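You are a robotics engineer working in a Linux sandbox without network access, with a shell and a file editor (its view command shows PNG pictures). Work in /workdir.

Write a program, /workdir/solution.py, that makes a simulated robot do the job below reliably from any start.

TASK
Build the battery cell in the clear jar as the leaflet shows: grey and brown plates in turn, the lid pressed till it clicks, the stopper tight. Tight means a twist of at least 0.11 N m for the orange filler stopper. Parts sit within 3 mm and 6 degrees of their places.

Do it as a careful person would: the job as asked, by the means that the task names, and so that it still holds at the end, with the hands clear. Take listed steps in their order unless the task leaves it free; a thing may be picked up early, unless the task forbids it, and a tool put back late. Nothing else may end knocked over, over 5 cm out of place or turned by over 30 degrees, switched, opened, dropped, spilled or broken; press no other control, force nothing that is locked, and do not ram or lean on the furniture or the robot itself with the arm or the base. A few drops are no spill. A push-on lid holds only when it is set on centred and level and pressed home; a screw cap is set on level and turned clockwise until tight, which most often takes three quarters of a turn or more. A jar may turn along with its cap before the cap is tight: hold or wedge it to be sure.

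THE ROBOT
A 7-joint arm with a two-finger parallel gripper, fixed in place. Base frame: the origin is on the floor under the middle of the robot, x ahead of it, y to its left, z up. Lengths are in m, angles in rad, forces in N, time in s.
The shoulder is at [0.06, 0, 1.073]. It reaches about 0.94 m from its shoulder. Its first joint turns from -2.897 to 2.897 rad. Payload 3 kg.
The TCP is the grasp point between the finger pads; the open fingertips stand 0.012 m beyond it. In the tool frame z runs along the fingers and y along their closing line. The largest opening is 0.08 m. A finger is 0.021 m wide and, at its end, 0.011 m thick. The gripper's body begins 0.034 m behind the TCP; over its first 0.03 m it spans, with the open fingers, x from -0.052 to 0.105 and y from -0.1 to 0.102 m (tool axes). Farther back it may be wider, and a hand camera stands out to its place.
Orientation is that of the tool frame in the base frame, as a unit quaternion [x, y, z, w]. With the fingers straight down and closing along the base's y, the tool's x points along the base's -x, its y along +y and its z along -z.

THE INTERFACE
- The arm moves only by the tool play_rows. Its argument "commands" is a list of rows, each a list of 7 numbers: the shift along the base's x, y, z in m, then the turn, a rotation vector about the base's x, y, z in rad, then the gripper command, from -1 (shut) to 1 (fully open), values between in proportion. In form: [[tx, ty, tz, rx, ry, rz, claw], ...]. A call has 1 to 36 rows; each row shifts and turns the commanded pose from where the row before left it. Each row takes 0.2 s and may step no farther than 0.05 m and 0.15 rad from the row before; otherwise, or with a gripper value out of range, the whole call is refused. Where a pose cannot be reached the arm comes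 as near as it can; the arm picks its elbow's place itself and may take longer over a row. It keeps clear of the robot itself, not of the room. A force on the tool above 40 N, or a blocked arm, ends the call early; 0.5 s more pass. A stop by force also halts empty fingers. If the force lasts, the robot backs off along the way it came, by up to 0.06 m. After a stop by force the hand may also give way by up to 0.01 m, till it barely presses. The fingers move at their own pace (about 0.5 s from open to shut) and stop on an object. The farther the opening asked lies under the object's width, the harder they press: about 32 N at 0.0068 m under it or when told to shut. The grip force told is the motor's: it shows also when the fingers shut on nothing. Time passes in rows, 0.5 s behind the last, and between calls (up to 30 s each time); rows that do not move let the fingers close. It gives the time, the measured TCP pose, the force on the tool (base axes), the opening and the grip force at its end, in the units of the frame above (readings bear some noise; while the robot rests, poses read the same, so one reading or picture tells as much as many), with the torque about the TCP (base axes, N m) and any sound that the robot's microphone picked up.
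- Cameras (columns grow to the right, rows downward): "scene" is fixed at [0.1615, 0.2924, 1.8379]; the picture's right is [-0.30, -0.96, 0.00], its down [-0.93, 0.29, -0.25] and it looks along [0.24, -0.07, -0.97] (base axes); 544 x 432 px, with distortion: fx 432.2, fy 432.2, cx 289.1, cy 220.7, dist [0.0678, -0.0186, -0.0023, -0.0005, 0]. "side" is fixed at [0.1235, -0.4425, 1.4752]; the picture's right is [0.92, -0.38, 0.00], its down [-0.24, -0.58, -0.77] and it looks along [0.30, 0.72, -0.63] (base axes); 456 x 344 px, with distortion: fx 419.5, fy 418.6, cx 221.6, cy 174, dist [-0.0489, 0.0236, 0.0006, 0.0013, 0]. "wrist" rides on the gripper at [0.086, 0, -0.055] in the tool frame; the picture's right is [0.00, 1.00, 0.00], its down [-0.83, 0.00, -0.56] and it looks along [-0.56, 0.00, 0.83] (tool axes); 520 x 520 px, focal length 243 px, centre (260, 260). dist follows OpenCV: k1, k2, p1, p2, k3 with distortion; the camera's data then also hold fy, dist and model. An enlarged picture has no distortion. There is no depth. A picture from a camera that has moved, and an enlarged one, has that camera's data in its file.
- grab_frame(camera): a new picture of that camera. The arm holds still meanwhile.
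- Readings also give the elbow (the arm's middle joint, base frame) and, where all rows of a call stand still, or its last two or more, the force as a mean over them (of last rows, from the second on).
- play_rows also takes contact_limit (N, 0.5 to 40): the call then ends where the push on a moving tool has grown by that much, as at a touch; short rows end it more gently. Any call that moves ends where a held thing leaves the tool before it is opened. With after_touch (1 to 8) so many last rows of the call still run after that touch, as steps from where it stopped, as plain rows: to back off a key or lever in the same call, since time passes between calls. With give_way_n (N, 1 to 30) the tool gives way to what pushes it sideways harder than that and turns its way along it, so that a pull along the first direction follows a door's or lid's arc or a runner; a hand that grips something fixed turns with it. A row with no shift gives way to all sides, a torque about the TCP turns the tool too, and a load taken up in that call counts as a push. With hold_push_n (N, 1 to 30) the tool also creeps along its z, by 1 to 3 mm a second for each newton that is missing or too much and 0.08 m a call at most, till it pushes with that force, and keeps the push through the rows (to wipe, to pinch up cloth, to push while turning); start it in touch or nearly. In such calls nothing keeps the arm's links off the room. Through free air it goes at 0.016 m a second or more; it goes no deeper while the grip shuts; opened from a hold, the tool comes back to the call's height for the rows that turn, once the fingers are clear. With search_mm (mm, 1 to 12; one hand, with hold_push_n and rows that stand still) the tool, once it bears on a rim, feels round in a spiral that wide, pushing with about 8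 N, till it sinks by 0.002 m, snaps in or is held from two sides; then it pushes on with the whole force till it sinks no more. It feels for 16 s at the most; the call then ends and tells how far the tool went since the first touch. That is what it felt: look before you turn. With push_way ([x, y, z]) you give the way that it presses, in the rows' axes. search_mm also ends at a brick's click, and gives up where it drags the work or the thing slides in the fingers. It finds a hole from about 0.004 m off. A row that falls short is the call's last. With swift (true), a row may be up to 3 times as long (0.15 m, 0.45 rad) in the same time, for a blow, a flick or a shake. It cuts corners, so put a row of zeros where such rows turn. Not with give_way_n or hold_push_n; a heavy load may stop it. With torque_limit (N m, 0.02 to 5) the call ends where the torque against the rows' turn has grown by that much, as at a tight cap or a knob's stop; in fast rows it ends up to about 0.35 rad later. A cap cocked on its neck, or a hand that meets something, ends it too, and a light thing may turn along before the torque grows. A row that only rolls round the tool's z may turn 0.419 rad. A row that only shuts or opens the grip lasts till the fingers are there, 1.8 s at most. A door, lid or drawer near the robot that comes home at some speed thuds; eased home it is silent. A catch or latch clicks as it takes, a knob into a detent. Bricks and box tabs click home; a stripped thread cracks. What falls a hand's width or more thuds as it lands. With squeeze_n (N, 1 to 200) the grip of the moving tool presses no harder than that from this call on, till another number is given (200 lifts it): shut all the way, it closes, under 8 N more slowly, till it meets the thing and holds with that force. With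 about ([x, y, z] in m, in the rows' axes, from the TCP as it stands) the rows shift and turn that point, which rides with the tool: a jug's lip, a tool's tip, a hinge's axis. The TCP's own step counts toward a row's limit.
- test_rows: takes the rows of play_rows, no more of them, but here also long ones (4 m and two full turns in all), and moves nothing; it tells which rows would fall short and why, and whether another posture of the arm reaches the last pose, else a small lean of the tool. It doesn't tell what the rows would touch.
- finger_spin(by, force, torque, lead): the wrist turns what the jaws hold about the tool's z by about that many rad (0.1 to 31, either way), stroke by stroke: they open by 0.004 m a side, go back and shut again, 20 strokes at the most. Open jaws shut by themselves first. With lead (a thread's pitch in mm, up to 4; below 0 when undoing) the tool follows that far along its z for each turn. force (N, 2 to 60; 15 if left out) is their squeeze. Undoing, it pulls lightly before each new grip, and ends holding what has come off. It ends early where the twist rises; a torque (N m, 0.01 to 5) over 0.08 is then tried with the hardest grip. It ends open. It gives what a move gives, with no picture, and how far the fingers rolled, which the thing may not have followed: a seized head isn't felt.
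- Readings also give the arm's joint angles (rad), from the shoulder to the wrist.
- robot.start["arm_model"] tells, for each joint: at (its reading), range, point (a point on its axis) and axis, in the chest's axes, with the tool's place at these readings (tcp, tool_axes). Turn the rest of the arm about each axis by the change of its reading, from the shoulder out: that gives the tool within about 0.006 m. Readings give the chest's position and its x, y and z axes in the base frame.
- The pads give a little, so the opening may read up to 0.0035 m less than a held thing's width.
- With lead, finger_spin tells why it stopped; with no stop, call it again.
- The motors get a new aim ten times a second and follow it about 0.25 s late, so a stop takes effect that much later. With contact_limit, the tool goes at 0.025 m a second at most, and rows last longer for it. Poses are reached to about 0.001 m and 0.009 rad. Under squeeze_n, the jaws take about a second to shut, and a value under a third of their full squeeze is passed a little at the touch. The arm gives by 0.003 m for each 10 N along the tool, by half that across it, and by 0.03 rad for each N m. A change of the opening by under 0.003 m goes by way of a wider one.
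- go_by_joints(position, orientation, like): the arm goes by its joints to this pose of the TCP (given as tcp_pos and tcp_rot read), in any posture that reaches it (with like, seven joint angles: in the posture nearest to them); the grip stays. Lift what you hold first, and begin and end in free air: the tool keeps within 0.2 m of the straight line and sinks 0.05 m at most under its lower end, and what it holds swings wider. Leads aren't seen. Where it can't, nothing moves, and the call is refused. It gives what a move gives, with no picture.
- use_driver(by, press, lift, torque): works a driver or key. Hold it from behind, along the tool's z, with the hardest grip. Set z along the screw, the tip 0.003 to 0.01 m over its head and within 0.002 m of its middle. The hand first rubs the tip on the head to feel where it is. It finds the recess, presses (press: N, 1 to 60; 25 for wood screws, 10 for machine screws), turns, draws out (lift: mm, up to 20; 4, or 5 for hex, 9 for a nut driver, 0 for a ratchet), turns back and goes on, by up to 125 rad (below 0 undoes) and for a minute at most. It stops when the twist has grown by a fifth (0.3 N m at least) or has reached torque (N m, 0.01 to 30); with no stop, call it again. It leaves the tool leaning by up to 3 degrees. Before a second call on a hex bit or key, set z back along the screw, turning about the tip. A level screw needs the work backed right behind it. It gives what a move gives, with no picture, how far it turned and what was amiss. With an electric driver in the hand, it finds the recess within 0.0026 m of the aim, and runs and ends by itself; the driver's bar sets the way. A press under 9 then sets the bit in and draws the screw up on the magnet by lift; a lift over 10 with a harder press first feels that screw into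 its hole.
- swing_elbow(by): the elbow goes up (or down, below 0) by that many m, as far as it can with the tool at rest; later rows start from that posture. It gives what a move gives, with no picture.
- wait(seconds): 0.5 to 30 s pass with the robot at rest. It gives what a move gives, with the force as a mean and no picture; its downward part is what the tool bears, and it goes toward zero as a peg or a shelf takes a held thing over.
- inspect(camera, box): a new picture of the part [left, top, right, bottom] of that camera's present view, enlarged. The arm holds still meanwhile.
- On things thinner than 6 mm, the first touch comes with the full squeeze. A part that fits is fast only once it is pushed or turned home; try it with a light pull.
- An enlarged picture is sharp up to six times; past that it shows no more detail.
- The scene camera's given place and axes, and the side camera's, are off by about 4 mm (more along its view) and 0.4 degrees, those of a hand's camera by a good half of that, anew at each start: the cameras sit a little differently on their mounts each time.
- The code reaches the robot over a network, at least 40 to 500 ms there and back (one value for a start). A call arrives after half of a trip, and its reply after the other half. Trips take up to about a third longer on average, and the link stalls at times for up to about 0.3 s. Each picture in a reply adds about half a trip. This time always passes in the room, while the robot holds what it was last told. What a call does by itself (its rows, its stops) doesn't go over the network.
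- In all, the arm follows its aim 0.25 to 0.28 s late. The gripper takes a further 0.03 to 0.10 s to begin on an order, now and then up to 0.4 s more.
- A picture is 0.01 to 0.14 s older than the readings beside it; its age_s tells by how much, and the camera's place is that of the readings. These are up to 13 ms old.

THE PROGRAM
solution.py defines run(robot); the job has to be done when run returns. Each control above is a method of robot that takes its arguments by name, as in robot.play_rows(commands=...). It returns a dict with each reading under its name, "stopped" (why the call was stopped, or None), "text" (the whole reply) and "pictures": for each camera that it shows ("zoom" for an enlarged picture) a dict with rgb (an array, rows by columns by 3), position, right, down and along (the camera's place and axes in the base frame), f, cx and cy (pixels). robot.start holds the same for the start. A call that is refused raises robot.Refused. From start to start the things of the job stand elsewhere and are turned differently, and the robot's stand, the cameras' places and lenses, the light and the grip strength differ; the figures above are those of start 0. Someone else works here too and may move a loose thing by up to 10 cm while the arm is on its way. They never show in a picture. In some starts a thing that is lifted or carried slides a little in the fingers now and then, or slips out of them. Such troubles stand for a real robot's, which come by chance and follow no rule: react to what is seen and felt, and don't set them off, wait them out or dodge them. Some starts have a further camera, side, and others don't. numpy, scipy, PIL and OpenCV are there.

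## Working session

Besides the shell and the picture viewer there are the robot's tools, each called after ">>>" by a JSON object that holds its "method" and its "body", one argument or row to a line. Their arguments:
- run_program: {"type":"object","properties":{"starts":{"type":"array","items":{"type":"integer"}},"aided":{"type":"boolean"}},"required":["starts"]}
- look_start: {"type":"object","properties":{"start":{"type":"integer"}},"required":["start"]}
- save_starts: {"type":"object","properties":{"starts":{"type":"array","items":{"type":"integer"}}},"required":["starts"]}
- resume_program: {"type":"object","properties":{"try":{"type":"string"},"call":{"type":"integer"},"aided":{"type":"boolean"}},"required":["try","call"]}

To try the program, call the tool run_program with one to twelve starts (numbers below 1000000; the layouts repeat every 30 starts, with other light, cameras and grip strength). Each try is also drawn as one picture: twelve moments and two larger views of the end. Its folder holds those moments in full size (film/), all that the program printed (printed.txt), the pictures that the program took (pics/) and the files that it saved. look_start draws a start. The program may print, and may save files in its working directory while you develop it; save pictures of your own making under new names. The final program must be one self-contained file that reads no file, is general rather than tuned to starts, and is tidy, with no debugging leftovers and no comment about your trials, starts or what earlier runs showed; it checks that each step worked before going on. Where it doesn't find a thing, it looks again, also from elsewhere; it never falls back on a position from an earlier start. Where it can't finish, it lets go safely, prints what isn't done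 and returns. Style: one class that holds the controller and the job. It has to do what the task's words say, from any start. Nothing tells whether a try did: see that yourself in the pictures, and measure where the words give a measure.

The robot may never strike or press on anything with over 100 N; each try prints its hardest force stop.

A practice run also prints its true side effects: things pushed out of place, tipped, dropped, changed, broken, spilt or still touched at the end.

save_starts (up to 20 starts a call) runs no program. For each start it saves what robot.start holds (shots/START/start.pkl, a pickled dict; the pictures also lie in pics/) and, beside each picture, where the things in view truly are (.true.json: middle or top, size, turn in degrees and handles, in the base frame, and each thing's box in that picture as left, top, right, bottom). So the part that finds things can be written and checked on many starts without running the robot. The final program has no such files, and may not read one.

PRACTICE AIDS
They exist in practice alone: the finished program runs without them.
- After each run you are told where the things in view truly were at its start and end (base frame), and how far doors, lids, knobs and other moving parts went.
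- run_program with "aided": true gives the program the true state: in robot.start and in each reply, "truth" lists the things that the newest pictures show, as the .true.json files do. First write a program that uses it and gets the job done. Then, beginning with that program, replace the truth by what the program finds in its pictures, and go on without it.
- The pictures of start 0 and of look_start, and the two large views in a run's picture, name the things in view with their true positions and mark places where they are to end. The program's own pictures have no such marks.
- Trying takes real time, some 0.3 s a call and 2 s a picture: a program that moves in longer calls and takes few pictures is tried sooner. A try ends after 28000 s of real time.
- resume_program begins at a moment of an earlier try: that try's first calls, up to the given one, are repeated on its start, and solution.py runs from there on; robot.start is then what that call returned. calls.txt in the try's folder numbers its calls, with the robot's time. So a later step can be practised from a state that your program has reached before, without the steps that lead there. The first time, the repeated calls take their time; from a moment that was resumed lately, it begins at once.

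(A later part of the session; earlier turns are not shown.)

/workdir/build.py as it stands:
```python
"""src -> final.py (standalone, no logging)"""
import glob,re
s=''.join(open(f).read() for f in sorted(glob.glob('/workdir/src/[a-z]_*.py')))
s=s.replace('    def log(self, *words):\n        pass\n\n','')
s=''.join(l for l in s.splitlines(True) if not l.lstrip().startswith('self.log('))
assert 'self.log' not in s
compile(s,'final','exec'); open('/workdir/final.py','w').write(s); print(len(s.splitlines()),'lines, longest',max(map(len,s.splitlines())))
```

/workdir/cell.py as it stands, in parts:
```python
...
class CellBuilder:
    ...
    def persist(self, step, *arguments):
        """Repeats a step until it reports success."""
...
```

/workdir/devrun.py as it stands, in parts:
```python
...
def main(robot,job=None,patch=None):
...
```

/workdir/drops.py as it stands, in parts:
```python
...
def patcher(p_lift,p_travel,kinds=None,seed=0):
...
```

```bash
cd /workdir; grep -v "  cand" runs/035_start132/log.txt | sed -n '/HEARD snap/,$p' | cut -c1-150 | sed -n '5,42p'; echo; grep -v "  cand" runs/035_start137/log.txt | grep -B5 -A8 "HEARD pop" | cut -c1-140
```

```text
[88|530] find stopper True [65.9 64.9 64.6 64.3 63.9 63.7 63.3] [617.4 180.5 753.4]
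[88|530] find stopper False [] 0
[88|530] find stopper False [63.8] [617.3 180.4 753.4]
[88|530] find stopper False [] 0
[88|530] plan stopper 21.88 (0.0286, array([ 0. , -1. , -0.3]), 'lid')
[89|547] confirm stopper 0.64 0.91 [ 0.  -0.1  0.3 -0.2  0.8  0.2]
[90|552] confirm stopper 0.68 0.93 [-0.2  0.1  0.4  0.2  1.   0.4]
[90|557] grip stopper 0.0309 [-0.6 -0.4 -0.1 -0.1  0.2 -0.2]
[91|559] held stopper [0.63, 0.65] 0.87 [-1.7 -1.5 -0.6 -0.3  4.4  5.9]
[91|559] plan stopper 47.23 (0.0309, array([-0. , -0.9, -0.3]), 'base')
[92|573] held stopper [0.58, 0.63] 0.85 [-2.7 -2.2  4.9  0.3  9.9  5.1]
[92|579] lower stopper 3 -1.4 [-0.1  0.2 -0.2] snap
[93|583] confirm stopper 0.05 0.56 [ 0.3  1.4 -0.4  0.1 -1.4 -0.2]
Trying again, as the stopper did not stay where it was put.
[96|600] find stopper True [80.8 79.6 79.6 79.  78.8 70.  68.6 67.4] [ 556.5 -148.5  752.1]
[96|600] find stopper False [66.7 66.2 65.3 64.7] [ 554.9 -148.5  749.8]
[96|600] find stopper False [79.2 78.6 65.6] [ 556.4 -148.4  752.7]
[96|600] find stopper False [66.7 65.5 65.2 65.1] [ 555.9 -148.6  754. ]
[99|627] find stopper True [71.8 71.7 71.3 70.9 70.8 70.6 70.5 70.3 69.9] [ 557.  -147.7  753.6]
[99|627] find stopper False [] 0
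[99|627] find stopper False [72.4 72. ] [ 557.  -147.7  753.6]
[99|627] find stopper False [] 0
[102|653] find stopper True [72.3 71.4 71.  70.9 70.8 70.8 70.7 70.4 70. ] [ 557.  -147.9  753.7]
[102|653] find stopper False [] 0
[102|653] find stopper False [71. 71. 71.] [ 557.  -147.8  753.7]
[102|653] find stopper False [] 0
[102|653] plan stopper 12.37 (0.0286, array([ 0. , -0.9, -0.5]), 'lid')
[103|672] confirm stopper 0.69 0.9 [ 0.4  0.2 -0.2  0.1 -0.1 -0.4]
[104|676] confirm stopper 0.63 0.87 [ 0.9  0.  -1.6 -0.3  4.9 -0. ]
[104|681] grip stopper 0.028 [-0.4  0.4  0.9  0.3  0.1  0. ]
[105|683] held stopper [0.9, 0.85] 0.93 [-0.3 -0.1 -0.4 -0.   0.1 -0.1]
[105|683] plan stopper 9.1 (0.028, array([-0. , -0.9, -0.5]), 'lid')
[106|698] held stopper [0.9, 0.84] 0.96 [ 0.   0.  -0.1  0.  -0.  -0. ]
[106|705] lower stopper 3 -0.8 [0.2 0.  0.1] snap
[107|708] confirm stopper 0.79 0.91 [-0.5  0.5 -0.3  1.1 -0.6 -0.1]
[107|708] seated stopper [-0.2  0.5 -1.   1.3 -0.5 -0.1]
[107|772] STOPPED the twist at the wrist rose to the torque asked for
[107|772] spin the twist at the wrist rose to the torque asked for 12.305 [-1.4 -0.5  1.8  2.4  0.7  0.8  0. ]

[82|450] confirm stopper 0.63 0.85 [-0.5 -0.   0.5  0.4  0.2  0.2]
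[82|454] grip stopper 0.0271 [-0.3 -0.9 -0.3  0.  -0.2  0.1]
[83|455] held stopper [0.49, 0.34] 0.81 [ 0.1  0.3 -0.7  0.2 -0.4  0. ]
[83|455] plan stopper 0.89 (0.0271, array([-0.,  0., -1.]), 'lid')
[84|459] held stopper [0.54, 0.47] 0.88 [ 0.4 -0.  -0.3 -0.1  0.1 -0. ]
[84|465] HEARD pop
[84|465] lower stopper 3 0.9 [-0.1 -0.1  0.2] snappop
[84|466] HEARD snap
[85|468] confirm stopper 0.8 0.98 [ 0.4 -0.5 -1.1 -0.5 -0.1 -0.6]
[85|468] seated stopper [ 0.4 -0.6 -0.3 -0.3 -0.2 -0.6]
[85|530] STOPPED the twist at the wrist rose to the torque asked for
[85|530] spin the twist at the wrist rose to the torque asked for 11.886 [ 0.8  0.2  0.5  2.3 -0.2  0.7  0.6]
[86|533] confirm stopper 0.81 0.95 [-1.   0.3 -5.9 -0.4  0.5 -0. ]
[86|533] seated stopper [-0.5 -0.2 -6.2 -0.6  0.3 -0.6]
```

```bash
cd /workdir; cat drops.py; grep -h "slipped" runs/0{28,29,30,34,35}_start*/log.txt | sed 's/ [0-9] slipped/ slipped/' | sort | uniq -c; grep -h -B1 "slipped" runs/0{28,29,30,34,35}_start*/log.txt | grep -o "row [0-9]*\|HEARD thud" | sort | uniq -c | tr '\n' ';'
```

```text
"""dev only: opens the fingers on the way to practise recovery"""
import numpy as np, os, re
def patcher(p_lift,p_travel,kinds=None,seed=0):
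    def patch(D,m):
        class P(D):
            rng=None; fuse=None; seen=set()
            def hold(s,thing,*a):
                super().hold(thing,*a)
                if s.rng is None: s.rng=np.random.default_rng(int(abs(s.things['lid'].pose[0,3])*1e3)+seed)
                s.fuse=None
                if thing.name not in s.seen and (kinds is None or thing.kind in kinds):
                    s.seen.add(thing.name); u=s.rng.random()
                    s.fuse=0 if u<p_lift else 1 if u<p_lift+p_travel else None
            def follow(s,poses,**o):
                if s.held and s.fuse is not None:
                    if s.fuse==0:
                        s.fuse=None; k=int(s.rng.integers(min(2,len(poses)),len(poses)+1))
                        super().follow(poses[:k],**o); s.log('INJECT',s.held.thing.name,k,len(poses),s.tool[:3,3]*1e3)
                        w=(s.width+.012)/.04-1
                        s.note(s.robot.play_rows(commands=[[0]*6+[w],[0]*6+[w],[0]*6+[w],[0]*6+[-1],[0]*6+[-1],[0]*6+[-1]]))
                        return super().follow(poses[k:],**o)
                    s.fuse-=1
                return super().follow(poses,**o)
        return P
    return patch
      5 Trying again, as the brown plate slipped out of the fingers.
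      5 Trying again, as the grey plate slipped out of the fingers.
      5 Trying again, as the lid slipped out of the fingers.
      3 Trying again, as the long strap slipped out of the fingers.
      1 Trying again, as the short strap slipped out of the fingers.
      2 HEARD thud;      7 row 5;      1 row 6;      2 row 7;      3 row 8;
```

```bash
cd /workdir; cat > solution.py <<'E'
import sys; sys.path.insert(0,'/workdir'); import devrun, drops
def run(robot): devrun.main(robot,patch=drops.patcher(0.2,0.02,None,7))
E
```

```text
(no output)
```

>>> {"method": "run_program", "body": {
  "starts": [151,152,154,156,157,159,163,166,168,169]
}}

```text
start 151: the program ran to its end; ended at 712 s after 342 calls; force stops 0; side effects: none; picture: runs/036_start151/film.png
truly, at the start (base frame, m): grey negative plate middle [0.077, 0.669, 0.794], turned -63.0 degrees; grey negative plate middle [0.113, 0.688, 0.794], turned -63.0 degrees; grey negative plate middle [0.149, 0.706, 0.794], turned -63.0 degrees; grey negative plate middle [0.184, 0.724, 0.794], turned -63.0 degrees; grey negative plate middle [0.22, 0.743, 0.794], turned -63.0 degrees; long post strap middle [0.076, 0.513, 0.758], turned -110.0 degrees; brown positive plate middle [0.476, 0.358, 0.794], turned -33.0 degrees; brown positive plate middle [0.498, 0.391, 0.794], turned -33.0 degrees; brown positive plate middle [0.519, 0.425, 0.794], turned -33.0 degrees; brown positive plate middle [0.541, 0.458, 0.794], turned -33.0 degrees; short post strap middle [0.442, 0.256, 0.758], turned -17.0 degrees; black cell lid middle [0.39, 0.659, 0.767], turned 154.0 degrees; orange filler stopper middle [0.381, 0.434, 0.754], turned -148.0 degrees; clear cell jar middle [0.29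, 0.502, 0.792], turned -45.0 degrees; grey plate board middle [0.149, 0.706, 0.753], turned -63.0 degrees; vent rest middle [0.449, 0.548, 0.748], turned -45.0 degrees
truly, at the end (base frame, m): grey negative plate middle [0.313, 0.524, 0.808], turned -45.0 degrees; grey negative plate middle [0.302, 0.512, 0.808], turned -45.0 degrees; grey negative plate middle [0.29, 0.501, 0.808], turned -45.0 degrees; grey negative plate middle [0.279, 0.49, 0.808], turned -45.0 degrees; grey negative plate middle [0.268, 0.479, 0.808], turned -45.0 degrees; long post strap middle [0.272, 0.519, 0.867], turned -45.0 degrees; brown positive plate middle [0.307, 0.519, 0.808], turned -45.0 degrees; brown positive plate middle [0.296, 0.507, 0.808], turned -45.0 degrees; brown positive plate middle [0.284, 0.496, 0.808], turned -45.0 degrees; brown positive plate middle [0.273, 0.485, 0.808], turned -45.0 degrees; short post strap middle [0.308, 0.485, 0.867], turned -45.0 degrees; black cell lid middle [0.29, 0.501, 0.853], turned -45.0 degrees; orange filler stopper middle [0.29, 0.501, 0.887], turned -154.0 degrees; clear cell jar middle [0.29, 0.501, 0.792], turned -45.0 degrees

start 152: the program ran to its end; ended at 861 s after 402 calls; force stops 0; side effects: none; picture: runs/036_start152/film.png
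truly, at the start (base frame, m): grey negative plate middle [0.447, 0.362, 0.794], turned -66.0 degrees; grey negative plate middle [0.484, 0.378, 0.794], turned -66.0 degrees; grey negative plate middle [0.52, 0.395, 0.794], turned -66.0 degrees; grey negative plate middle [0.557, 0.411, 0.794], turned -66.0 degrees; grey negative plate middle [0.593, 0.427, 0.794], turned -66.0 degrees; long post strap middle [0.322, 0.304, 0.758], turned 81.0 degrees; brown positive plate middle [0.399, -0.014, 0.794], turned -112.0 degrees; brown positive plate middle [0.436, -0.029, 0.794], turned -112.0 degrees; brown positive plate middle [0.474, -0.044, 0.794], turned -112.0 degrees; brown positive plate middle [0.511, -0.058, 0.794], turned -112.0 degrees; short post strap middle [0.528, -0.215, 0.758], turned 38.0 degrees; black cell lid middle [0.607, 0.219, 0.767], turned 83.0 degrees; orange filler stopper middle [0.705, -0.05, 0.754], turned -1.0 degrees; brown plate board middle [0.455, -0.036, 0.753], turned -112.0 degrees; clear cell jar middle [0.46, 0.15, 0.792], turned -90.0 degrees; vent rest middle [0.605, 0.07, 0.748], turned -90.0 degrees
truly, at the end (base frame, m): grey negative plate middle [0.492, 0.15, 0.808], turned -90.0 degrees; grey negative plate middle [0.476, 0.15, 0.808], turned -90.0 degrees; grey negative plate middle [0.46, 0.15, 0.808], turned -90.0 degrees; grey negative plate middle [0.444, 0.15, 0.808], turned -90.0 degrees; grey negative plate middle [0.428, 0.15, 0.808], turned -90.0 degrees; long post strap middle [0.46, 0.175, 0.867], turned 89.0 degrees; brown positive plate middle [0.484, 0.15, 0.808], turned -90.0 degrees; brown positive plate middle [0.468, 0.15, 0.808], turned -90.0 degrees; brown positive plate middle [0.452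, 0.15, 0.808], turned -90.0 degrees; brown positive plate middle [0.436, 0.15, 0.808], turned -90.0 degrees; short post strap middle [0.46, 0.125, 0.867], turned 89.0 degrees; black cell lid middle [0.46, 0.15, 0.854], turned -90.0 degrees; orange filler stopper middle [0.46, 0.15, 0.887], turned 66.0 degrees; clear cell jar middle [0.46, 0.15, 0.792], turned -90.0 degrees; vent rest middle [0.605, 0.07, 0.748], turned -90.0 degrees; brown plate board middle [0.455, -0.036, 0.753], turned -112.0 degrees

start 154: the program ran to its end; ended at 784 s after 357 calls; force stops 0; side effects: none; picture: runs/036_start154/film.png
truly, at the start (base frame, m): grey negative plate middle [0.44, 0.471, 0.794], turned -91.0 degrees; grey negative plate middle [0.48, 0.47, 0.794], turned -91.0 degrees; grey negative plate middle [0.52, 0.469, 0.794], turned -91.0 degrees; grey negative plate middle [0.559, 0.468, 0.794], turned -91.0 degrees; grey negative plate middle [0.599, 0.467, 0.794], turned -91.0 degrees; long post strap middle [0.71, 0.469, 0.758], turned 74.0 degrees; brown positive plate middle [0.521, -0.019, 0.794], turned -88.0 degrees; brown positive plate middle [0.561, -0.018, 0.794], turned -88.0 degrees; brown positive plate middle [0.601, -0.016, 0.794], turned -88.0 degrees; brown positive plate middle [0.641, -0.015, 0.794], turned -88.0 degrees; short post strap middle [0.367, 0.091, 0.758], turned 15.0 degrees; black cell lid middle [0.702, 0.282, 0.767], turned -127.0 degrees; orange filler stopper middle [0.461, 0.155, 0.754], turned 65.0 degrees; clear cell jar middle [0.51, 0.25, 0.792], turned -90.0 degrees
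truly, at the end (base frame, m): grey negative plate middle [0.542, 0.25, 0.808], turned -90.0 degrees; grey negative plate middle [0.526, 0.25, 0.808], turned -90.0 degrees; grey negative plate middle [0.51, 0.25, 0.808], turned -90.0 degrees; grey negative plate middle [0.494, 0.251, 0.808], turned -90.0 degrees; grey negative plate middle [0.478, 0.251, 0.808], turned -90.0 degrees; long post strap middle [0.51, 0.275, 0.867], turned 88.0 degrees; brown positive plate middle [0.534, 0.25, 0.808], turned -90.0 degrees; brown positive plate middle [0.518, 0.25, 0.808], turned -90.0 degrees; brown positive plate middle [0.502, 0.251, 0.808], turned -90.0 degrees; brown positive plate middle [0.486, 0.25, 0.808], turned -90.0 degrees; short post strap middle [0.509, 0.226, 0.867], turned 89.0 degrees; black cell lid middle [0.51, 0.25, 0.854], turned -90.0 degrees; orange filler stopper middle [0.51, 0.25, 0.887], turned 48.0 degrees; clear cell jar middle [0.51, 0.25, 0.792], turned -90.0 degrees

start 156: the program ran to its end; ended at 639 s after 272 calls; force stops 0; side effects: none; picture: runs/036_start156/film.png
truly, at the start (base frame, m): grey negative plate middle [-0.016, 0.672, 0.794], turned -58.0 degrees; grey negative plate middle [0.018, 0.693, 0.794], turned -58.0 degrees; grey negative plate middle [0.052, 0.714, 0.794], turned -58.0 degrees; grey negative plate middle [0.086, 0.735, 0.794], turned -58.0 degrees; grey negative plate middle [0.12, 0.757, 0.794], turned -58.0 degrees; long post strap middle [0.133, 0.613, 0.758], turned -66.0 degrees; brown positive plate middle [0.262, 0.351, 0.794], turned -79.0 degrees; brown positive plate middle [0.301, 0.359, 0.794], turned -79.0 degrees; brown positive plate middle [0.34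, 0.367, 0.794], turned -79.0 degrees; brown positive plate middle [0.38, 0.375, 0.794], turned -79.0 degrees; short post strap middle [0.561, 0.451, 0.758], turned 143.0 degrees; black cell lid middle [0.286, 0.742, 0.767], turned -137.0 degrees; orange filler stopper middle [0.09, 0.549, 0.754], turned -147.0 degrees; clear cell jar middle [0.255, 0.537, 0.792], turned -45.0 degrees; brown plate board middle [0.321, 0.363, 0.753], turned -79.0 degrees; vent rest middle [0.414, 0.583, 0.748], turned -45.0 degrees
truly, at the end (base frame, m): grey negative plate middle [0.278, 0.559, 0.808], turned -45.0 degrees; grey negative plate middle [0.267, 0.548, 0.808], turned -45.0 degrees; grey negative plate middle [0.255, 0.537, 0.808], turned -45.0 degrees; grey negative plate middle [0.244, 0.525, 0.808], turned -45.0 degrees; grey negative plate middle [0.232, 0.514, 0.808], turned -45.0 degrees; long post strap middle [0.238, 0.555, 0.867], turned -45.0 degrees; brown positive plate middle [0.272, 0.554, 0.808], turned -45.0 degrees; brown positive plate middle [0.261, 0.543, 0.808], turned -45.0 degrees; brown positive plate middle [0.25, 0.531, 0.808], turned -45.0 degrees; brown positive plate middle [0.238, 0.52, 0.808], turned -45.0 degrees; short post strap middle [0.273, 0.52, 0.867], turned 135.0 degrees; black cell lid middle [0.255, 0.537, 0.854], turned -45.0 degrees; orange filler stopper middle [0.255, 0.537, 0.887], turned -156.0 degrees; clear cell jar middle [0.255, 0.537, 0.792], turned -45.0 degrees; brown plate board middle [0.321, 0.363, 0.753], turned -79.0 degrees

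start 157: the program ran to its end; ended at 674 s after 313 calls; force stops 0; side effects: none; picture: runs/036_start157/film.png
truly, at the start (base frame, m): grey negative plate middle [0.039, 0.645, 0.794], turned -23.0 degrees; grey negative plate middle [0.055, 0.682, 0.794], turned -23.0 degrees; grey negative plate middle [0.07, 0.719, 0.794], turned -23.0 degrees; grey negative plate middle [0.086, 0.755, 0.794], turned -23.0 degrees; grey negative plate middle [0.102, 0.792, 0.794], turned -23.0 degrees; long post strap middle [-0.095, 0.785, 0.758], turned 147.0 degrees; brown positive plate middle [0.285, 0.373, 0.794], turned -43.0 degrees; brown positive plate middle [0.313, 0.403, 0.794], turned -43.0 degrees; brown positive plate middle [0.34, 0.432, 0.794], turned -43.0 degrees; brown positive plate middle [0.368, 0.461, 0.794], turned -43.0 degrees; short post strap middle [0.567, 0.573, 0.758], turned 98.0 degrees; black cell lid middle [0.268, 0.813, 0.767], turned 16.0 degrees; orange filler stopper middle [0.464, 0.638, 0.754], turned -10.0 degrees; brown plate board middle [0.327, 0.417, 0.753], turned -43.0 degrees; clear cell jar middle [0.219, 0.643, 0.792], turned -45.0 degrees
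truly, at the end (base frame, m): grey negative plate middle [0.242, 0.666, 0.808], turned -45.0 degrees; grey negative plate middle [0.231, 0.655, 0.808], turned -45.0 degrees; grey negative plate middle [0.219, 0.643, 0.808], turned -45.0 degrees; grey negative plate middle [0.208, 0.633, 0.808], turned -45.0 degrees; grey negative plate middle [0.197, 0.621, 0.808], turned -45.0 degrees; long post strap middle [0.202, 0.661, 0.867], turned 134.0 degrees; brown positive plate middle [0.236, 0.66, 0.808], turned -45.0 degrees; brown positive plate middle [0.225, 0.649, 0.808], turned -45.0 degrees; brown positive plate middle [0.213, 0.638, 0.808], turned -45.0 degrees; brown positive plate middle [0.202, 0.627, 0.808], turned -45.0 degrees; short post strap middle [0.236, 0.626, 0.867], turned 135.0 degrees; black cell lid middle [0.219, 0.643, 0.854], turned -44.0 degrees; orange filler stopper middle [0.219, 0.643, 0.887], turned 51.0 degrees; brown plate board middle [0.327, 0.417, 0.753], turned -43.0 degrees; clear cell jar middle [0.219, 0.643, 0.792], turned -45.0 degrees

start 159: the program ran to its end; ended at 834 s after 385 calls; force stops 0; side effects: none; picture: runs/036_start159/film.png
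truly, at the start (base frame, m): grey negative plate middle [0.148, 0.707, 0.794], turned -35.0 degrees; grey negative plate middle [0.171, 0.74, 0.794], turned -35.0 degrees; grey negative plate middle [0.194, 0.773, 0.794], turned -35.0 degrees; grey negative plate middle [0.217, 0.806, 0.794], turned -35.0 degrees; grey negative plate middle [0.24, 0.838, 0.794], turned -35.0 degrees; long post strap middle [0.36, 0.636, 0.758], turned -152.0 degrees; brown positive plate middle [0.414, 0.269, 0.794], turned -14.0 degrees; brown positive plate middle [0.424, 0.308, 0.794], turned -14.0 degrees; brown positive plate middle [0.433, 0.347, 0.794], turned -14.0 degrees; brown positive plate middle [0.443, 0.386, 0.794], turned -14.0 degrees; short post strap middle [0.594, 0.477, 0.758], turned 118.0 degrees; black cell lid middle [0.443, 0.697, 0.767], turned 125.0 degrees; orange filler stopper middle [0.181, 0.571, 0.754], turned -4.0 degrees; brown plate board middle [0.429, 0.327, 0.753], turned -14.0 degrees; clear cell jar middle [0.325, 0.537, 0.792], turned -45.0 degrees; vent rest middle [0.484, 0.583, 0.748], turned -45.0 degrees
truly, at the end (base frame, m): grey negative plate middle [0.348, 0.559, 0.808], turned -45.0 degrees; grey negative plate middle [0.336, 0.548, 0.808], turned -45.0 degrees; grey negative plate middle [0.325, 0.537, 0.808], turned -45.0 degrees; grey negative plate middle [0.314, 0.525, 0.808], turned -45.0 degrees; grey negative plate middle [0.303, 0.514, 0.808], turned -45.0 degrees; long post strap middle [0.308, 0.554, 0.867], turned 136.0 degrees; brown positive plate middle [0.342, 0.554, 0.808], turned -45.0 degrees; brown positive plate middle [0.331, 0.542, 0.808], turned -45.0 degrees; brown positive plate middle [0.32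, 0.53, 0.808], turned -45.0 degrees; brown positive plate middle [0.309, 0.519, 0.808], turned -45.0 degrees; short post strap middle [0.343, 0.518, 0.867], turned 135.0 degrees; black cell lid middle [0.325, 0.536, 0.853], turned -45.0 degrees; orange filler stopper middle [0.325, 0.536, 0.887], turned 28.0 degrees; clear cell jar middle [0.325, 0.537, 0.792], turned -45.0 degrees; brown plate board middle [0.428, 0.327, 0.753], turned -14.0 degrees

start 163: the program ran to its end; ended at 704 s after 321 calls; force stops 0; side effects: none; picture: runs/036_start163/film.png
truly, at the start (base frame, m): grey negative plate middle [0.397, 0.517, 0.794], turned -87.0 degrees; grey negative plate middle [0.437, 0.519, 0.794], turned -87.0 degrees; grey negative plate middle [0.477, 0.521, 0.794], turned -87.0 degrees; grey negative plate middle [0.517, 0.523, 0.794], turned -87.0 degrees; grey negative plate middle [0.557, 0.525, 0.794], turned -87.0 degrees; long post strap middle [0.518, 0.63, 0.758], turned -66.0 degrees; brown positive plate middle [0.432, 0.026, 0.794], turned -93.0 degrees; brown positive plate middle [0.472, 0.023, 0.794], turned -93.0 degrees; brown positive plate middle [0.512, 0.021, 0.794], turned -93.0 degrees; brown positive plate middle [0.552, 0.019, 0.794], turned -93.0 degrees; short post strap middle [0.407, 0.181, 0.758], turned -149.0 degrees; black cell lid middle [0.666, 0.506, 0.767], turned 180.0 degrees; orange filler stopper middle [0.699, 0.079, 0.754], turned -94.0 degrees; grey plate board middle [0.477, 0.521, 0.753], turned -87.0 degrees; clear cell jar middle [0.51, 0.3, 0.792], turned -90.0 degrees
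truly, at the end (base frame, m): grey negative plate middle [0.542, 0.3, 0.808], turned -90.0 degrees; grey negative plate middle [0.526, 0.3, 0.808], turned -91.0 degrees; grey negative plate middle [0.51, 0.299, 0.808], turned -91.0 degrees; grey negative plate middle [0.494, 0.3, 0.808], turned -90.0 degrees; grey negative plate middle [0.478, 0.3, 0.808], turned -90.0 degrees; long post strap middle [0.511, 0.324, 0.867], turned -91.0 degrees; brown positive plate middle [0.534, 0.299, 0.808], turned -90.0 degrees; brown positive plate middle [0.518, 0.299, 0.808], turned -90.0 degrees; brown positive plate middle [0.502, 0.299, 0.808], turned -90.0 degrees; brown positive plate middle [0.486, 0.3, 0.808], turned -90.0 degrees; short post strap middle [0.51, 0.274, 0.867], turned -91.0 degrees; black cell lid middle [0.51, 0.3, 0.854], turned -90.0 degrees; orange filler stopper middle [0.51, 0.3, 0.887], turned -46.0 degrees; clear cell jar middle [0.51, 0.3, 0.792], turned -90.0 degrees

start 166: the program ran to its end; ended at 873 s after 374 calls; force stops 2, the hardest at 40 N; side effects: none; picture: runs/036_start166/film.png
truly, at the start (base frame, m): grey negative plate middle [0.079, 0.593, 0.794], turned -44.0 degrees; grey negative plate middle [0.107, 0.622, 0.794], turned -44.0 degrees; grey negative plate middle [0.135, 0.65, 0.794], turned -44.0 degrees; grey negative plate middle [0.163, 0.679, 0.794], turned -44.0 degrees; grey negative plate middle [0.191, 0.707, 0.794], turned -44.0 degrees; long post strap middle [0.186, 0.346, 0.758], turned 75.0 degrees; brown positive plate middle [0.431, 0.285, 0.794], turned -63.0 degrees; brown positive plate middle [0.467, 0.303, 0.794], turned -63.0 degrees; brown positive plate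 middle [0.502, 0.322, 0.794], turned -63.0 degrees; brown positive plate middle [0.538, 0.34, 0.794], turned -63.0 degrees; short post strap middle [0.548, 0.14, 0.758], turned 105.0 degrees; black cell lid middle [0.057, 0.825, 0.767], turned 170.0 degrees; orange filler stopper middle [0.345, 0.37, 0.76], turned 99.0 degrees; grey plate board middle [0.135, 0.65, 0.753], turned -44.0 degrees; clear cell jar middle [0.29, 0.431, 0.792], turned -45.0 degrees
truly, at the end (base frame, m): grey negative plate middle [0.313, 0.453, 0.808], turned -45.0 degrees; grey negative plate middle [0.302, 0.442, 0.808], turned -45.0 degrees; grey negative plate middle [0.29, 0.431, 0.808], turned -45.0 degrees; grey negative plate middle [0.279, 0.42, 0.808], turned -45.0 degrees; grey negative plate middle [0.268, 0.408, 0.808], turned -45.0 degrees; long post strap middle [0.272, 0.449, 0.867], turned 135.0 degrees; brown positive plate middle [0.308, 0.448, 0.808], turned -45.0 degrees; brown positive plate middle [0.296, 0.436, 0.808], turned -45.0 degrees; brown positive plate middle [0.285, 0.425, 0.808], turned -45.0 degrees; brown positive plate middle [0.274, 0.414, 0.808], turned -45.0 degrees; short post strap middle [0.308, 0.413, 0.867], turned 135.0 degrees; black cell lid middle [0.29, 0.431, 0.854], turned -45.0 degrees; orange filler stopper middle [0.291, 0.431, 0.887], turned -107.0 degrees; clear cell jar middle [0.29, 0.431, 0.792], turned -45.0 degrees; vent rest middle [0.449, 0.477, 0.748], turned -45.0 degrees

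start 168: the program ran to its end; ended at 769 s after 345 calls; force stops 0; side effects: none; picture: runs/036_start168/film.png
truly, at the start (base frame, m): grey negative plate middle [0.078, 0.729, 0.794], turned -36.0 degrees; grey negative plate middle [0.101, 0.761, 0.794], turned -36.0 degrees; grey negative plate middle [0.125, 0.794, 0.794], turned -36.0 degrees; grey negative plate middle [0.148, 0.826, 0.794], turned -36.0 degrees; grey negative plate middle [0.172, 0.858, 0.794], turned -36.0 degrees; long post strap middle [0.156, 0.516, 0.758], turned 39.0 degrees; brown positive plate middle [0.419, 0.395, 0.794], turned -38.0 degrees; brown positive plate middle [0.444, 0.427, 0.794], turned -38.0 degrees; brown positive plate middle [0.469, 0.458, 0.794], turned -38.0 degrees; brown positive plate middle [0.493, 0.49, 0.794], turned -38.0 degrees; short post strap middle [0.355, 0.343, 0.758], turned 159.0 degrees; black cell lid middle [0.286, 0.747, 0.767], turned 62.0 degrees; orange filler stopper middle [0.549, 0.582, 0.754], turned 34.0 degrees; clear cell jar middle [0.255, 0.608, 0.792], turned -45.0 degrees
truly, at the end (base frame, m): grey negative plate middle [0.278, 0.631, 0.808], turned -45.0 degrees; grey negative plate middle [0.267, 0.619, 0.808], turned -45.0 degrees; grey negative plate middle [0.255, 0.609, 0.808], turned -45.0 degrees; grey negative plate middle [0.243, 0.597, 0.808], turned -45.0 degrees; grey negative plate middle [0.233, 0.585, 0.808], turned -45.0 degrees; long post strap middle [0.238, 0.626, 0.867], turned 135.0 degrees; brown positive plate middle [0.272, 0.625, 0.808], turned -45.0 degrees; brown positive plate middle [0.261, 0.614, 0.808], turned -45.0 degrees; brown positive plate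 middle [0.249, 0.603, 0.808], turned -45.0 degrees; brown positive plate middle [0.238, 0.592, 0.808], turned -45.0 degrees; short post strap middle [0.273, 0.592, 0.867], turned 134.0 degrees; black cell lid middle [0.255, 0.608, 0.854], turned -44.0 degrees; orange filler stopper middle [0.255, 0.608, 0.887], turned 80.0 degrees; clear cell jar middle [0.255, 0.608, 0.792], turned -45.0 degrees

start 169: the program ran to its end; ended at 799 s after 389 calls; force stops 0; side effects: none; picture: runs/036_start169/film.png
truly, at the start (base frame, m): grey negative plate middle [0.064, 0.667, 0.794], turned -65.0 degrees; grey negative plate middle [0.101, 0.684, 0.794], turned -65.0 degrees; grey negative plate middle [0.137, 0.701, 0.794], turned -65.0 degrees; grey negative plate middle [0.173, 0.717, 0.794], turned -65.0 degrees; grey negative plate middle [0.209, 0.734, 0.794], turned -65.0 degrees; long post strap middle [-0.032, 0.614, 0.758], turned -52.0 degrees; brown positive plate middle [0.36, 0.263, 0.794], turned -38.0 degrees; brown positive plate middle [0.385, 0.295, 0.794], turned -38.0 degrees; brown positive plate middle [0.409, 0.326, 0.794], turned -38.0 degrees; brown positive plate middle [0.434, 0.357, 0.794], turned -38.0 degrees; short post strap middle [0.546, 0.515, 0.758], turned 6.0 degrees; black cell lid middle [0.358, 0.675, 0.767], turned -41.0 degrees; orange filler stopper middle [0.378, 0.583, 0.754], turned -48.0 degrees; grey plate board middle [0.137, 0.701, 0.753], turned -65.0 degrees; clear cell jar middle [0.29, 0.502, 0.792], turned -45.0 degrees
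truly, at the end (base frame, m): grey negative plate middle [0.313, 0.524, 0.808], turned -45.0 degrees; grey negative plate middle [0.301, 0.513, 0.808], turned -45.0 degrees; grey negative plate middle [0.29, 0.502, 0.808], turned -45.0 degrees; grey negative plate middle [0.279, 0.491, 0.808], turned -45.0 degrees; grey negative plate middle [0.267, 0.479, 0.808], turned -45.0 degrees; long post strap middle [0.273, 0.52, 0.867], turned -46.0 degrees; brown positive plate middle [0.307, 0.519, 0.808], turned -45.0 degrees; brown positive plate middle [0.295, 0.508, 0.808], turned -45.0 degrees; brown positive plate middle [0.284, 0.497, 0.808], turned -45.0 degrees; brown positive plate middle [0.273, 0.485, 0.808], turned -45.0 degrees; short post strap middle [0.308, 0.485, 0.867], turned -46.0 degrees; black cell lid middle [0.29, 0.502, 0.854], turned -46.0 degrees; orange filler stopper middle [0.29, 0.502, 0.887], turned -118.0 degrees; clear cell jar middle [0.29, 0.502, 0.792], turned -45.0 degrees; brown plate board middle [0.397, 0.31, 0.753], turned -38.0 degrees
```

```bash
cd /workdir; for d in runs/036_start*; do echo "${d#runs/036_start}: $(grep -h "Trying\|Giving\|Error\|could not\|built\|HEARD\|passed its" $d/log.txt | sed 's/Trying again, as the //; s/\[[0-9|]*\] HEARD //; s/ out of the fingers//' | cut -c1-60| tr '\n' ';') $(grep 'height' $d/log.txt | tail -1 | cut -d' ' -f3)"; done; grep -v "  cand" runs/036_start166/log.txt | grep -B7 -A5 "passed its" | cut -c1-150
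```

```text
151: brown plate 1 slipped.;brown plate 2 slipped.;grey plate 2 slipped.;grey plate 2 slipped.;snap;The cell is built.; 0.0478
152: grey plate 5 slipped.;grey plate 1 slipped.;long strap slipped.;short strap slipped.;lid slipped.;snap;stopper slipped.;stopper is not where it was.;The cell is built.; 0.0472
154: brown plate 2 slipped.;thud;grey plate 3 slipped.;grey plate 2 slipped.;lid slipped.;snap;The cell is built.; 0.0478
156: grey plate 2 slipped.;snap;The cell is built.; 0.0475
157: grey plate 4 slipped.;brown plate 4 slipped.;snap;The cell is built.; 0.0474
159: brown plate 1 slipped.;grey plate 4 slipped.;grey plate 2 slipped.;grey plate 1 slipped.;lid slipped.;snap;stopper is not where it was.;The cell is built.; 0.0469
163: brown plate 1 is not between the fingers.;grey plate 2 slipped.;snap;The cell is built.; 0.0478
166: [22|150] STOPPED stopped in row 1: the force on the tool pas;brown plate 1 slipped.;brown plate 2 slipped.;grey plate 2 slipped.;[104|646] STOPPED stopped in row 5: the force on the tool pa;short strap slipped.;snap;The cell is built.; 0.0475
168: grey plate 2 slipped.;thud;short strap slipped.;snap;The cell is built.; 0.0472
169: grey plate 5 slipped.;brown plate 1 slipped.;grey plate 4 slipped.;grey plate 3 slipped.;grey plate 1 slipped.;snap;The cell is built.; 0.0475
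[20|123] find stopper False [50.  47.5 47.3 47.3 47.2 46.7] [344.6 370.7 758.8]
[20|123] find stopper False [] 0
[20|123] find stopper False [] 0
[20|123] hemmed inf 6.5022
[20|123] plan stopper 15.26 (0.0286, array([ 0.5,  0.1, -0.9]), 'base')
[21|141] confirm stopper 0.69 0.89 [-0.   0.3  0.3 -0.   0.   1.5]
[22|145] confirm stopper 0.64 0.91 [ 0.3  0.  -0.2 -0.  -0.6 -0.1]
[22|150] STOPPED stopped in row 1: the force on the tool passed its limit at 40 N (the readings are from after the stop); the commanded pose is now th
[22|150] grip stopper 0.0271 [-0.2 -0.9  0.4 -0.1 -0.3  0.2]
[23|153] held stopper [0.46, 0.46] 0.79 [ 0.6  0.4 -0.6  0.   1.  -0. ]
[23|153] plan stopper 8.61 (0.0271, array([ 0.5,  0.1, -0.9]), 'base')
[24|161] held stopper [0.64, 0.61] 0.94 [ 0.6 -0.   0.   0.   2.6 -0. ]
[24|167] lower stopper 3 -1.0 [0.  0.1 0.9] 
--
[102|626] confirm long strap 0.74 0.91 [ 0.2 -0.3 -0.3 -0.4 -0.3 -0. ]
[102|626] seated long strap [ 0.4  0.9 -0.1 -0.7 -0.1 -0.5]
[102|626] plan short strap 0.62 (0.0126, array([ 0.,  0., -1.]), 'jar')
[103|632] confirm short strap 0.67 0.73 [ 0.7  1.4 -0.3 -0.4  0.2 -1. ]
[104|637] confirm short strap 0.62 0.69 [-0.1 -0.1 -0.  -0.3  0.2  0.1]
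[104|642] grip short strap 0.0123 [-0.1 -0.7 -0.5  0.4 -0.1  0. ]
[104|644] INJECT short strap 2 3 [548.  140.7 787.7]
[104|646] STOPPED stopped in row 5: the force on the tool passed its limit at 40 N (the readings are from after the stop); the commanded pose is now t
Trying again, as the short strap slipped out of the fingers.
[107|662] find short strap True [69.  68.9 64.  64. ] [549.3 138.6 755.4]
[107|662] find short strap False [67.9] [549.  138.5 756. ]
[107|662] find short strap False [] 0
[110|681] find short strap True [63.7 63.6 63.3] [549.4 139.1 757.5]
```

```bash
cd /workdir; grep -h " plan " runs/036_start*/log.txt | grep -v stopper | grep -v "'jar')" | cut -c1-110; grep -h " grip .* plate" runs/036_start*/log.txt | awk '{print substr($6,1,5)}' | sort | uniq -c | tr '\n' ';'; echo; python3 build.py; python3 -m pyflakes final.py 2>&1 | head; python3 - <<'E'
import ast,re
s=open('/workdir/final.py').read(); t=ast.parse(s)
names=[n.name for n in ast.walk(t) if isinstance(n,ast.FunctionDef)]+[x.id for n in t.body if isinstance(n,ast.Assign) for y in n.targets for x in ast.walk(y) if isinstance(x,ast.Name)]
print('unused:',[n for n in set(names) if len(re.findall(r'\b'+n+r'\b',s))<2])
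for f in ast.walk(t):
    if isinstance(f,ast.FunctionDef):
        st={x.id for x in ast.walk(f) if isinstance(x,ast.Name) and isinstance(x.ctx,ast.Store)}|{a.arg for a in f.args.args}; ld={x.id for x in ast.walk(f) if isinstance(x,ast.Name) and isinstance(x.ctx,ast.Load)}
        if st-ld-{'_','self'}: print(f.name,st-ld-{'_','self'})
print(sum(len(l)>130 for l in s.splitlines()),'lines >130;',sum(len(l)>120 for l in s.splitlines()),'>120')
print([l.strip() for l in s.splitlines() if '#' in l and '---' not in l and not l.lstrip().startswith('#')][:0])
E
```

```text
[62|366] plan grey plate 1 15.41 (0.014, array([ 0. , -0.7, -0.7]), 'grey rack')
    116 0.013;      1 0.028;
1567 lines, longest 147
python3.13: No module named pyflakes
unused: ['__init__']
14 lines >130; 66 >120
[]
```

```bash
cd /workdir; cat > solution.py <<'E'
import sys; sys.path.insert(0,'/workdir'); import devrun, drops
def job(c,m):
    try:
        c.persist(c.survey)
        for kind,seats in m.STEPS[:2]: c.persist(c.advance,kind,seats,False)
        print('short job built')
    except RuntimeError as e: print('Giving up',e)
    c.persist(c.withdraw)
def run(robot): devrun.main(robot,job,patch=drops.patcher(0.0,1.0,None,3))
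E
```

```text
(no output)
```

>>> {"method": "run_program", "body": {
  "starts": [180,181,182,183,185,188]
}}

```text
start 180: the program ran to its end; ended at 361 s after 168 calls; force stops 0; side effects: none; picture: runs/037_start180/film.png
truly, at the start (base frame, m): grey negative plate middle [0.325, 0.494, 0.794], turned -107.0 degrees; grey negative plate middle [0.364, 0.482, 0.794], turned -107.0 degrees; grey negative plate middle [0.402, 0.47, 0.794], turned -107.0 degrees; grey negative plate middle [0.44, 0.458, 0.794], turned -107.0 degrees; grey negative plate middle [0.478, 0.446, 0.794], turned -107.0 degrees; long post strap middle [0.658, 0.623, 0.758], turned -113.0 degrees; brown positive plate middle [0.4, -0.024, 0.794], turned -104.0 degrees; brown positive plate middle [0.438, -0.034, 0.794], turned -104.0 degrees; brown positive plate middle [0.477, -0.044, 0.794], turned -104.0 degrees; brown positive plate middle [0.516, -0.054, 0.794], turned -104.0 degrees; short post strap middle [0.331, 0.217, 0.758], turned -96.0 degrees; black cell lid middle [0.742, 0.04, 0.767], turned 116.0 degrees; orange filler stopper middle [0.611, 0.173, 0.754], turned 15.0 degrees; grey plate board middle [0.402, 0.47, 0.753], turned -107.0 degrees; clear cell jar middle [0.46, 0.25, 0.792], turned -90.0 degrees
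truly, at the end (base frame, m): grey negative plate middle [0.492, 0.251, 0.808], turned -90.0 degrees; grey negative plate middle [0.366, 0.481, 0.794], turned -107.0 degrees; grey negative plate middle [0.402, 0.47, 0.794], turned -107.0 degrees; grey negative plate middle [0.44, 0.458, 0.794], turned -107.0 degrees; grey negative plate middle [0.478, 0.446, 0.794], turned -107.0 degrees; long post strap middle [0.658, 0.623, 0.758], turned -113.0 degrees; brown positive plate middle [0.483, 0.251, 0.808], turned -90.0 degrees; brown positive plate middle [0.438, -0.034, 0.794], turned -104.0 degrees; brown positive plate middle [0.477, -0.044, 0.794], turned -104.0 degrees; brown positive plate middle [0.516, -0.054, 0.794], turned -104.0 degrees; short post strap middle [0.331, 0.217, 0.758], turned -96.0 degrees; black cell lid middle [0.742, 0.04, 0.767], turned 116.0 degrees; orange filler stopper middle [0.611, 0.173, 0.754], turned 15.0 degrees; clear cell jar middle [0.46, 0.25, 0.792], turned -90.0 degrees

start 181: the program ran to its end; ended at 386 s after 180 calls; force stops 0; side effects: none; picture: runs/037_start181/film.png
truly, at the start (base frame, m): grey negative plate middle [0.078, 0.669, 0.794], turned -63.0 degrees; grey negative plate middle [0.113, 0.688, 0.794], turned -63.0 degrees; grey negative plate middle [0.149, 0.706, 0.794], turned -63.0 degrees; grey negative plate middle [0.184, 0.724, 0.794], turned -63.0 degrees; grey negative plate middle [0.22, 0.743, 0.794], turned -63.0 degrees; long post strap middle [0.076, 0.513, 0.758], turned -110.0 degrees; brown positive plate middle [0.476, 0.358, 0.794], turned -33.0 degrees; brown positive plate middle [0.498, 0.391, 0.794], turned -33.0 degrees; brown positive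 plate middle [0.52, 0.425, 0.794], turned -33.0 degrees; brown positive plate middle [0.541, 0.458, 0.794], turned -33.0 degrees; short post strap middle [0.442, 0.256, 0.758], turned -17.0 degrees; black cell lid middle [0.39, 0.659, 0.767], turned 154.0 degrees; orange filler stopper middle [0.381, 0.434, 0.754], turned -148.0 degrees; clear cell jar middle [0.29, 0.502, 0.792], turned -45.0 degrees; vent rest middle [0.449, 0.548, 0.748], turned -45.0 degrees; brown plate board middle [0.509, 0.408, 0.753], turned -33.0 degrees
truly, at the end (base frame, m): grey negative plate middle [0.313, 0.524, 0.808], turned -45.0 degrees; grey negative plate middle [0.113, 0.688, 0.794], turned -63.0 degrees; grey negative plate middle [0.149, 0.706, 0.794], turned -63.0 degrees; grey negative plate middle [0.184, 0.724, 0.794], turned -63.0 degrees; grey negative plate middle [0.22, 0.743, 0.794], turned -63.0 degrees; long post strap middle [0.076, 0.513, 0.758], turned -110.0 degrees; brown positive plate middle [0.429, 0.478, 0.742], turned -39.0 degrees; brown positive plate middle [0.307, 0.519, 0.808], turned -45.0 degrees; brown positive plate middle [0.519, 0.425, 0.794], turned -33.0 degrees; brown positive plate middle [0.541, 0.458, 0.794], turned -33.0 degrees; short post strap middle [0.442, 0.256, 0.758], turned -17.0 degrees; black cell lid middle [0.39, 0.659, 0.767], turned 154.0 degrees; orange filler stopper middle [0.381, 0.434, 0.754], turned -148.0 degrees; clear cell jar middle [0.29, 0.502, 0.792], turned -45.0 degrees

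start 182: the program ran to its end; ended at 260 s after 104 calls; force stops 0; side effects: none; picture: runs/037_start182/film.png
truly, at the start (base frame, m): grey negative plate middle [0.447, 0.362, 0.794], turned -66.0 degrees; grey negative plate middle [0.484, 0.378, 0.794], turned -66.0 degrees; grey negative plate middle [0.52, 0.395, 0.794], turned -66.0 degrees; grey negative plate middle [0.557, 0.411, 0.794], turned -66.0 degrees; grey negative plate middle [0.593, 0.427, 0.794], turned -66.0 degrees; long post strap middle [0.322, 0.304, 0.758], turned 81.0 degrees; brown positive plate middle [0.399, -0.014, 0.794], turned -112.0 degrees; brown positive plate middle [0.436, -0.029, 0.794], turned -112.0 degrees; brown positive plate middle [0.474, -0.044, 0.794], turned -112.0 degrees; brown positive plate middle [0.511, -0.058, 0.794], turned -112.0 degrees; short post strap middle [0.528, -0.215, 0.758], turned 38.0 degrees; black cell lid middle [0.607, 0.219, 0.767], turned 83.0 degrees; orange filler stopper middle [0.705, -0.05, 0.754], turned -1.0 degrees; brown plate board middle [0.455, -0.036, 0.753], turned -112.0 degrees
truly, at the end (base frame, m): grey negative plate middle [0.491, 0.15, 0.808], turned -90.0 degrees; grey negative plate middle [0.484, 0.378, 0.794], turned -66.0 degrees; grey negative plate middle [0.52, 0.395, 0.794], turned -66.0 degrees; grey negative plate middle [0.557, 0.411, 0.794], turned -66.0 degrees; grey negative plate middle [0.593, 0.427, 0.794], turned -66.0 degrees; long post strap middle [0.322, 0.304, 0.758], turned 81.0 degrees; brown positive plate middle [0.484, 0.151, 0.808], turned -91.0 degrees; brown positive plate middle [0.436, -0.029, 0.794], turned -112.0 degrees; brown positive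 plate middle [0.474, -0.044, 0.794], turned -112.0 degrees; brown positive plate middle [0.511, -0.058, 0.794], turned -112.0 degrees; short post strap middle [0.528, -0.215, 0.758], turned 38.0 degrees; black cell lid middle [0.607, 0.219, 0.767], turned 83.0 degrees; orange filler stopper middle [0.705, -0.05, 0.754], turned -1.0 degrees; clear cell jar middle [0.46, 0.15, 0.792], turned -90.0 degrees; vent rest middle [0.605, 0.07, 0.748], turned -90.0 degrees; brown plate board middle [0.455, -0.036, 0.753], turned -112.0 degrees

start 183: the program ran to its end; ended at 256 s after 93 calls; force stops 0; side effects: none; picture: runs/037_start183/film.png
truly, at the start (base frame, m): grey negative plate middle [0.068, 0.592, 0.794], turned -42.0 degrees; grey negative plate middle [0.095, 0.621, 0.794], turned -42.0 degrees; grey negative plate middle [0.122, 0.651, 0.794], turned -42.0 degrees; grey negative plate middle [0.149, 0.68, 0.794], turned -42.0 degrees; grey negative plate middle [0.176, 0.71, 0.794], turned -42.0 degrees; long post strap middle [0.06, 0.807, 0.758], turned -54.0 degrees; brown positive plate middle [0.363, 0.276, 0.794], turned -48.0 degrees; brown positive plate middle [0.393, 0.302, 0.794], turned -48.0 degrees; brown positive plate middle [0.423, 0.329, 0.794], turned -48.0 degrees; brown positive plate middle [0.453, 0.356, 0.794], turned -48.0 degrees; short post strap middle [0.528, 0.484, 0.758], turned -111.0 degrees; black cell lid middle [0.254, 0.807, 0.767], turned 149.0 degrees; orange filler stopper middle [0.22, 0.427, 0.754], turned -90.0 degrees; clear cell jar middle [0.29, 0.502, 0.792], turned -45.0 degrees; brown plate board middle [0.408, 0.316, 0.753], turned -48.0 degrees; vent rest middle [0.449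, 0.548, 0.748], turned -45.0 degrees
truly, at the end (base frame, m): grey negative plate middle [0.312, 0.525, 0.808], turned -45.0 degrees; grey negative plate middle [0.095, 0.621, 0.794], turned -42.0 degrees; grey negative plate middle [0.122, 0.651, 0.794], turned -42.0 degrees; grey negative plate middle [0.149, 0.68, 0.794], turned -42.0 degrees; grey negative plate middle [0.176, 0.71, 0.794], turned -42.0 degrees; long post strap middle [0.06, 0.807, 0.758], turned -54.0 degrees; brown positive plate middle [0.307, 0.519, 0.808], turned -45.0 degrees; brown positive plate middle [0.393, 0.302, 0.794], turned -48.0 degrees; brown positive plate middle [0.423, 0.329, 0.794], turned -48.0 degrees; brown positive plate middle [0.453, 0.356, 0.794], turned -48.0 degrees; short post strap middle [0.528, 0.484, 0.758], turned -111.0 degrees; black cell lid middle [0.254, 0.807, 0.767], turned 149.0 degrees; orange filler stopper middle [0.22, 0.427, 0.754], turned -90.0 degrees; clear cell jar middle [0.29, 0.502, 0.792], turned -45.0 degrees; brown plate board middle [0.408, 0.316, 0.753], turned -48.0 degrees

start 185: the program ran to its end; ended at 412 s after 183 calls; force stops 0; side effects: none; picture: runs/037_start185/film.png
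truly, at the start (base frame, m): grey negative plate middle [0.38, 0.384, 0.794], turned -82.0 degrees; grey negative plate middle [0.419, 0.39, 0.794], turned -82.0 degrees; grey negative plate middle [0.459, 0.396, 0.794], turned -82.0 degrees; grey negative plate middle [0.499, 0.401, 0.794], turned -82.0 degrees; grey negative plate middle [0.538, 0.407, 0.794], turned -82.0 degrees; long post strap middle [0.46, 0.53, 0.758], turned 96.0 degrees; brown positive plate middle [0.388, -0.046, 0.794], turned -56.0 degrees; brown positive plate middle [0.421, -0.024, 0.794], turned -56.0 degrees; brown positive plate middle [0.455, -0.002, 0.794], turned -56.0 degrees; brown positive plate middle [0.488, 0.02, 0.794], turned -56.0 degrees; short post strap middle [0.364, -0.239, 0.758], turned 142.0 degrees; black cell lid middle [0.633, -0.018, 0.767], turned -113.0 degrees; orange filler stopper middle [0.678, 0.219, 0.754], turned 171.0 degrees; grey plate board middle [0.459, 0.396, 0.753], turned -82.0 degrees; clear cell jar middle [0.46, 0.2, 0.792], turned -90.0 degrees
truly, at the end (base frame, m): grey negative plate middle [0.491, 0.199, 0.808], turned -90.0 degrees; grey negative plate middle [0.419, 0.39, 0.794], turned -82.0 degrees; grey negative plate middle [0.459, 0.396, 0.794], turned -82.0 degrees; grey negative plate middle [0.499, 0.401, 0.794], turned -82.0 degrees; grey negative plate middle [0.538, 0.407, 0.794], turned -82.0 degrees; long post strap middle [0.46, 0.53, 0.758], turned 96.0 degrees; brown positive plate middle [0.483, 0.199, 0.808], turned -90.0 degrees; brown positive plate middle [0.421, -0.024, 0.794], turned -56.0 degrees; brown positive plate middle [0.455, -0.002, 0.794], turned -56.0 degrees; brown positive plate middle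 [0.488, 0.02, 0.794], turned -56.0 degrees; short post strap middle [0.364, -0.239, 0.758], turned 142.0 degrees; black cell lid middle [0.633, -0.018, 0.767], turned -113.0 degrees; orange filler stopper middle [0.678, 0.219, 0.754], turned 171.0 degrees; clear cell jar middle [0.46, 0.2, 0.792], turned -90.0 degrees; vent rest middle [0.605, 0.12, 0.748], turned -90.0 degrees; brown plate board middle [0.438, -0.013, 0.753], turned -56.0 degrees

start 188: the program ran to its end; ended at 759 s after 424 calls; force stops 0; side effects: none; picture: runs/037_start188/film.png
truly, at the start (base frame, m): grey negative plate middle [0.026, 0.557, 0.794], turned -50.0 degrees; grey negative plate middle [0.057, 0.583, 0.794], turned -50.0 degrees; grey negative plate middle [0.088, 0.609, 0.794], turned -50.0 degrees; grey negative plate middle [0.118, 0.634, 0.794], turned -50.0 degrees; grey negative plate middle [0.149, 0.66, 0.794], turned -50.0 degrees; long post strap middle [0.117, 0.451, 0.758], turned -44.0 degrees; brown positive plate middle [0.385, 0.222, 0.794], turned -20.0 degrees; brown positive plate middle [0.399, 0.259, 0.794], turned -20.0 degrees; brown positive plate middle [0.413, 0.297, 0.794], turned -20.0 degrees; brown positive plate middle [0.427, 0.334, 0.794], turned -20.0 degrees; short post strap middle [0.58, 0.222, 0.758], turned 172.0 degrees; black cell lid middle [0.321, 0.629, 0.767], turned -40.0 degrees; orange filler stopper middle [0.589, 0.36, 0.754], turned -45.0 degrees; clear cell jar middle [0.29, 0.431, 0.792], turned -45.0 degrees; grey plate board middle [0.088, 0.609, 0.753], turned -50.0 degrees
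truly, at the end (base frame, m): grey negative plate middle [0.312, 0.455, 0.808], turned -45.0 degrees; grey negative plate middle [0.057, 0.583, 0.794], turned -50.0 degrees; grey negative plate middle [0.09, 0.61, 0.794], turned -50.0 degrees; grey negative plate middle [0.118, 0.634, 0.794], turned -50.0 degrees; grey negative plate middle [0.149, 0.66, 0.794], turned -50.0 degrees; long post strap middle [0.117, 0.451, 0.758], turned -44.0 degrees; brown positive plate middle [0.431, 0.391, 0.756], turned -110.0 degrees; brown positive plate middle [0.306, 0.448, 0.808], turned -45.0 degrees; brown positive plate middle [0.412, 0.296, 0.794], turned -21.0 degrees; brown positive plate middle [0.426, 0.331, 0.794], turned -21.0 degrees; short post strap middle [0.58, 0.222, 0.758], turned 172.0 degrees; black cell lid middle [0.321, 0.629, 0.767], turned -40.0 degrees; orange filler stopper middle [0.589, 0.36, 0.754], turned -45.0 degrees; clear cell jar middle [0.289, 0.431, 0.792], turned -45.0 degrees; brown plate board middle [0.405, 0.277, 0.753], turned -21.0 degrees; vent rest middle [0.449, 0.477, 0.748], turned -45.0 degrees
```

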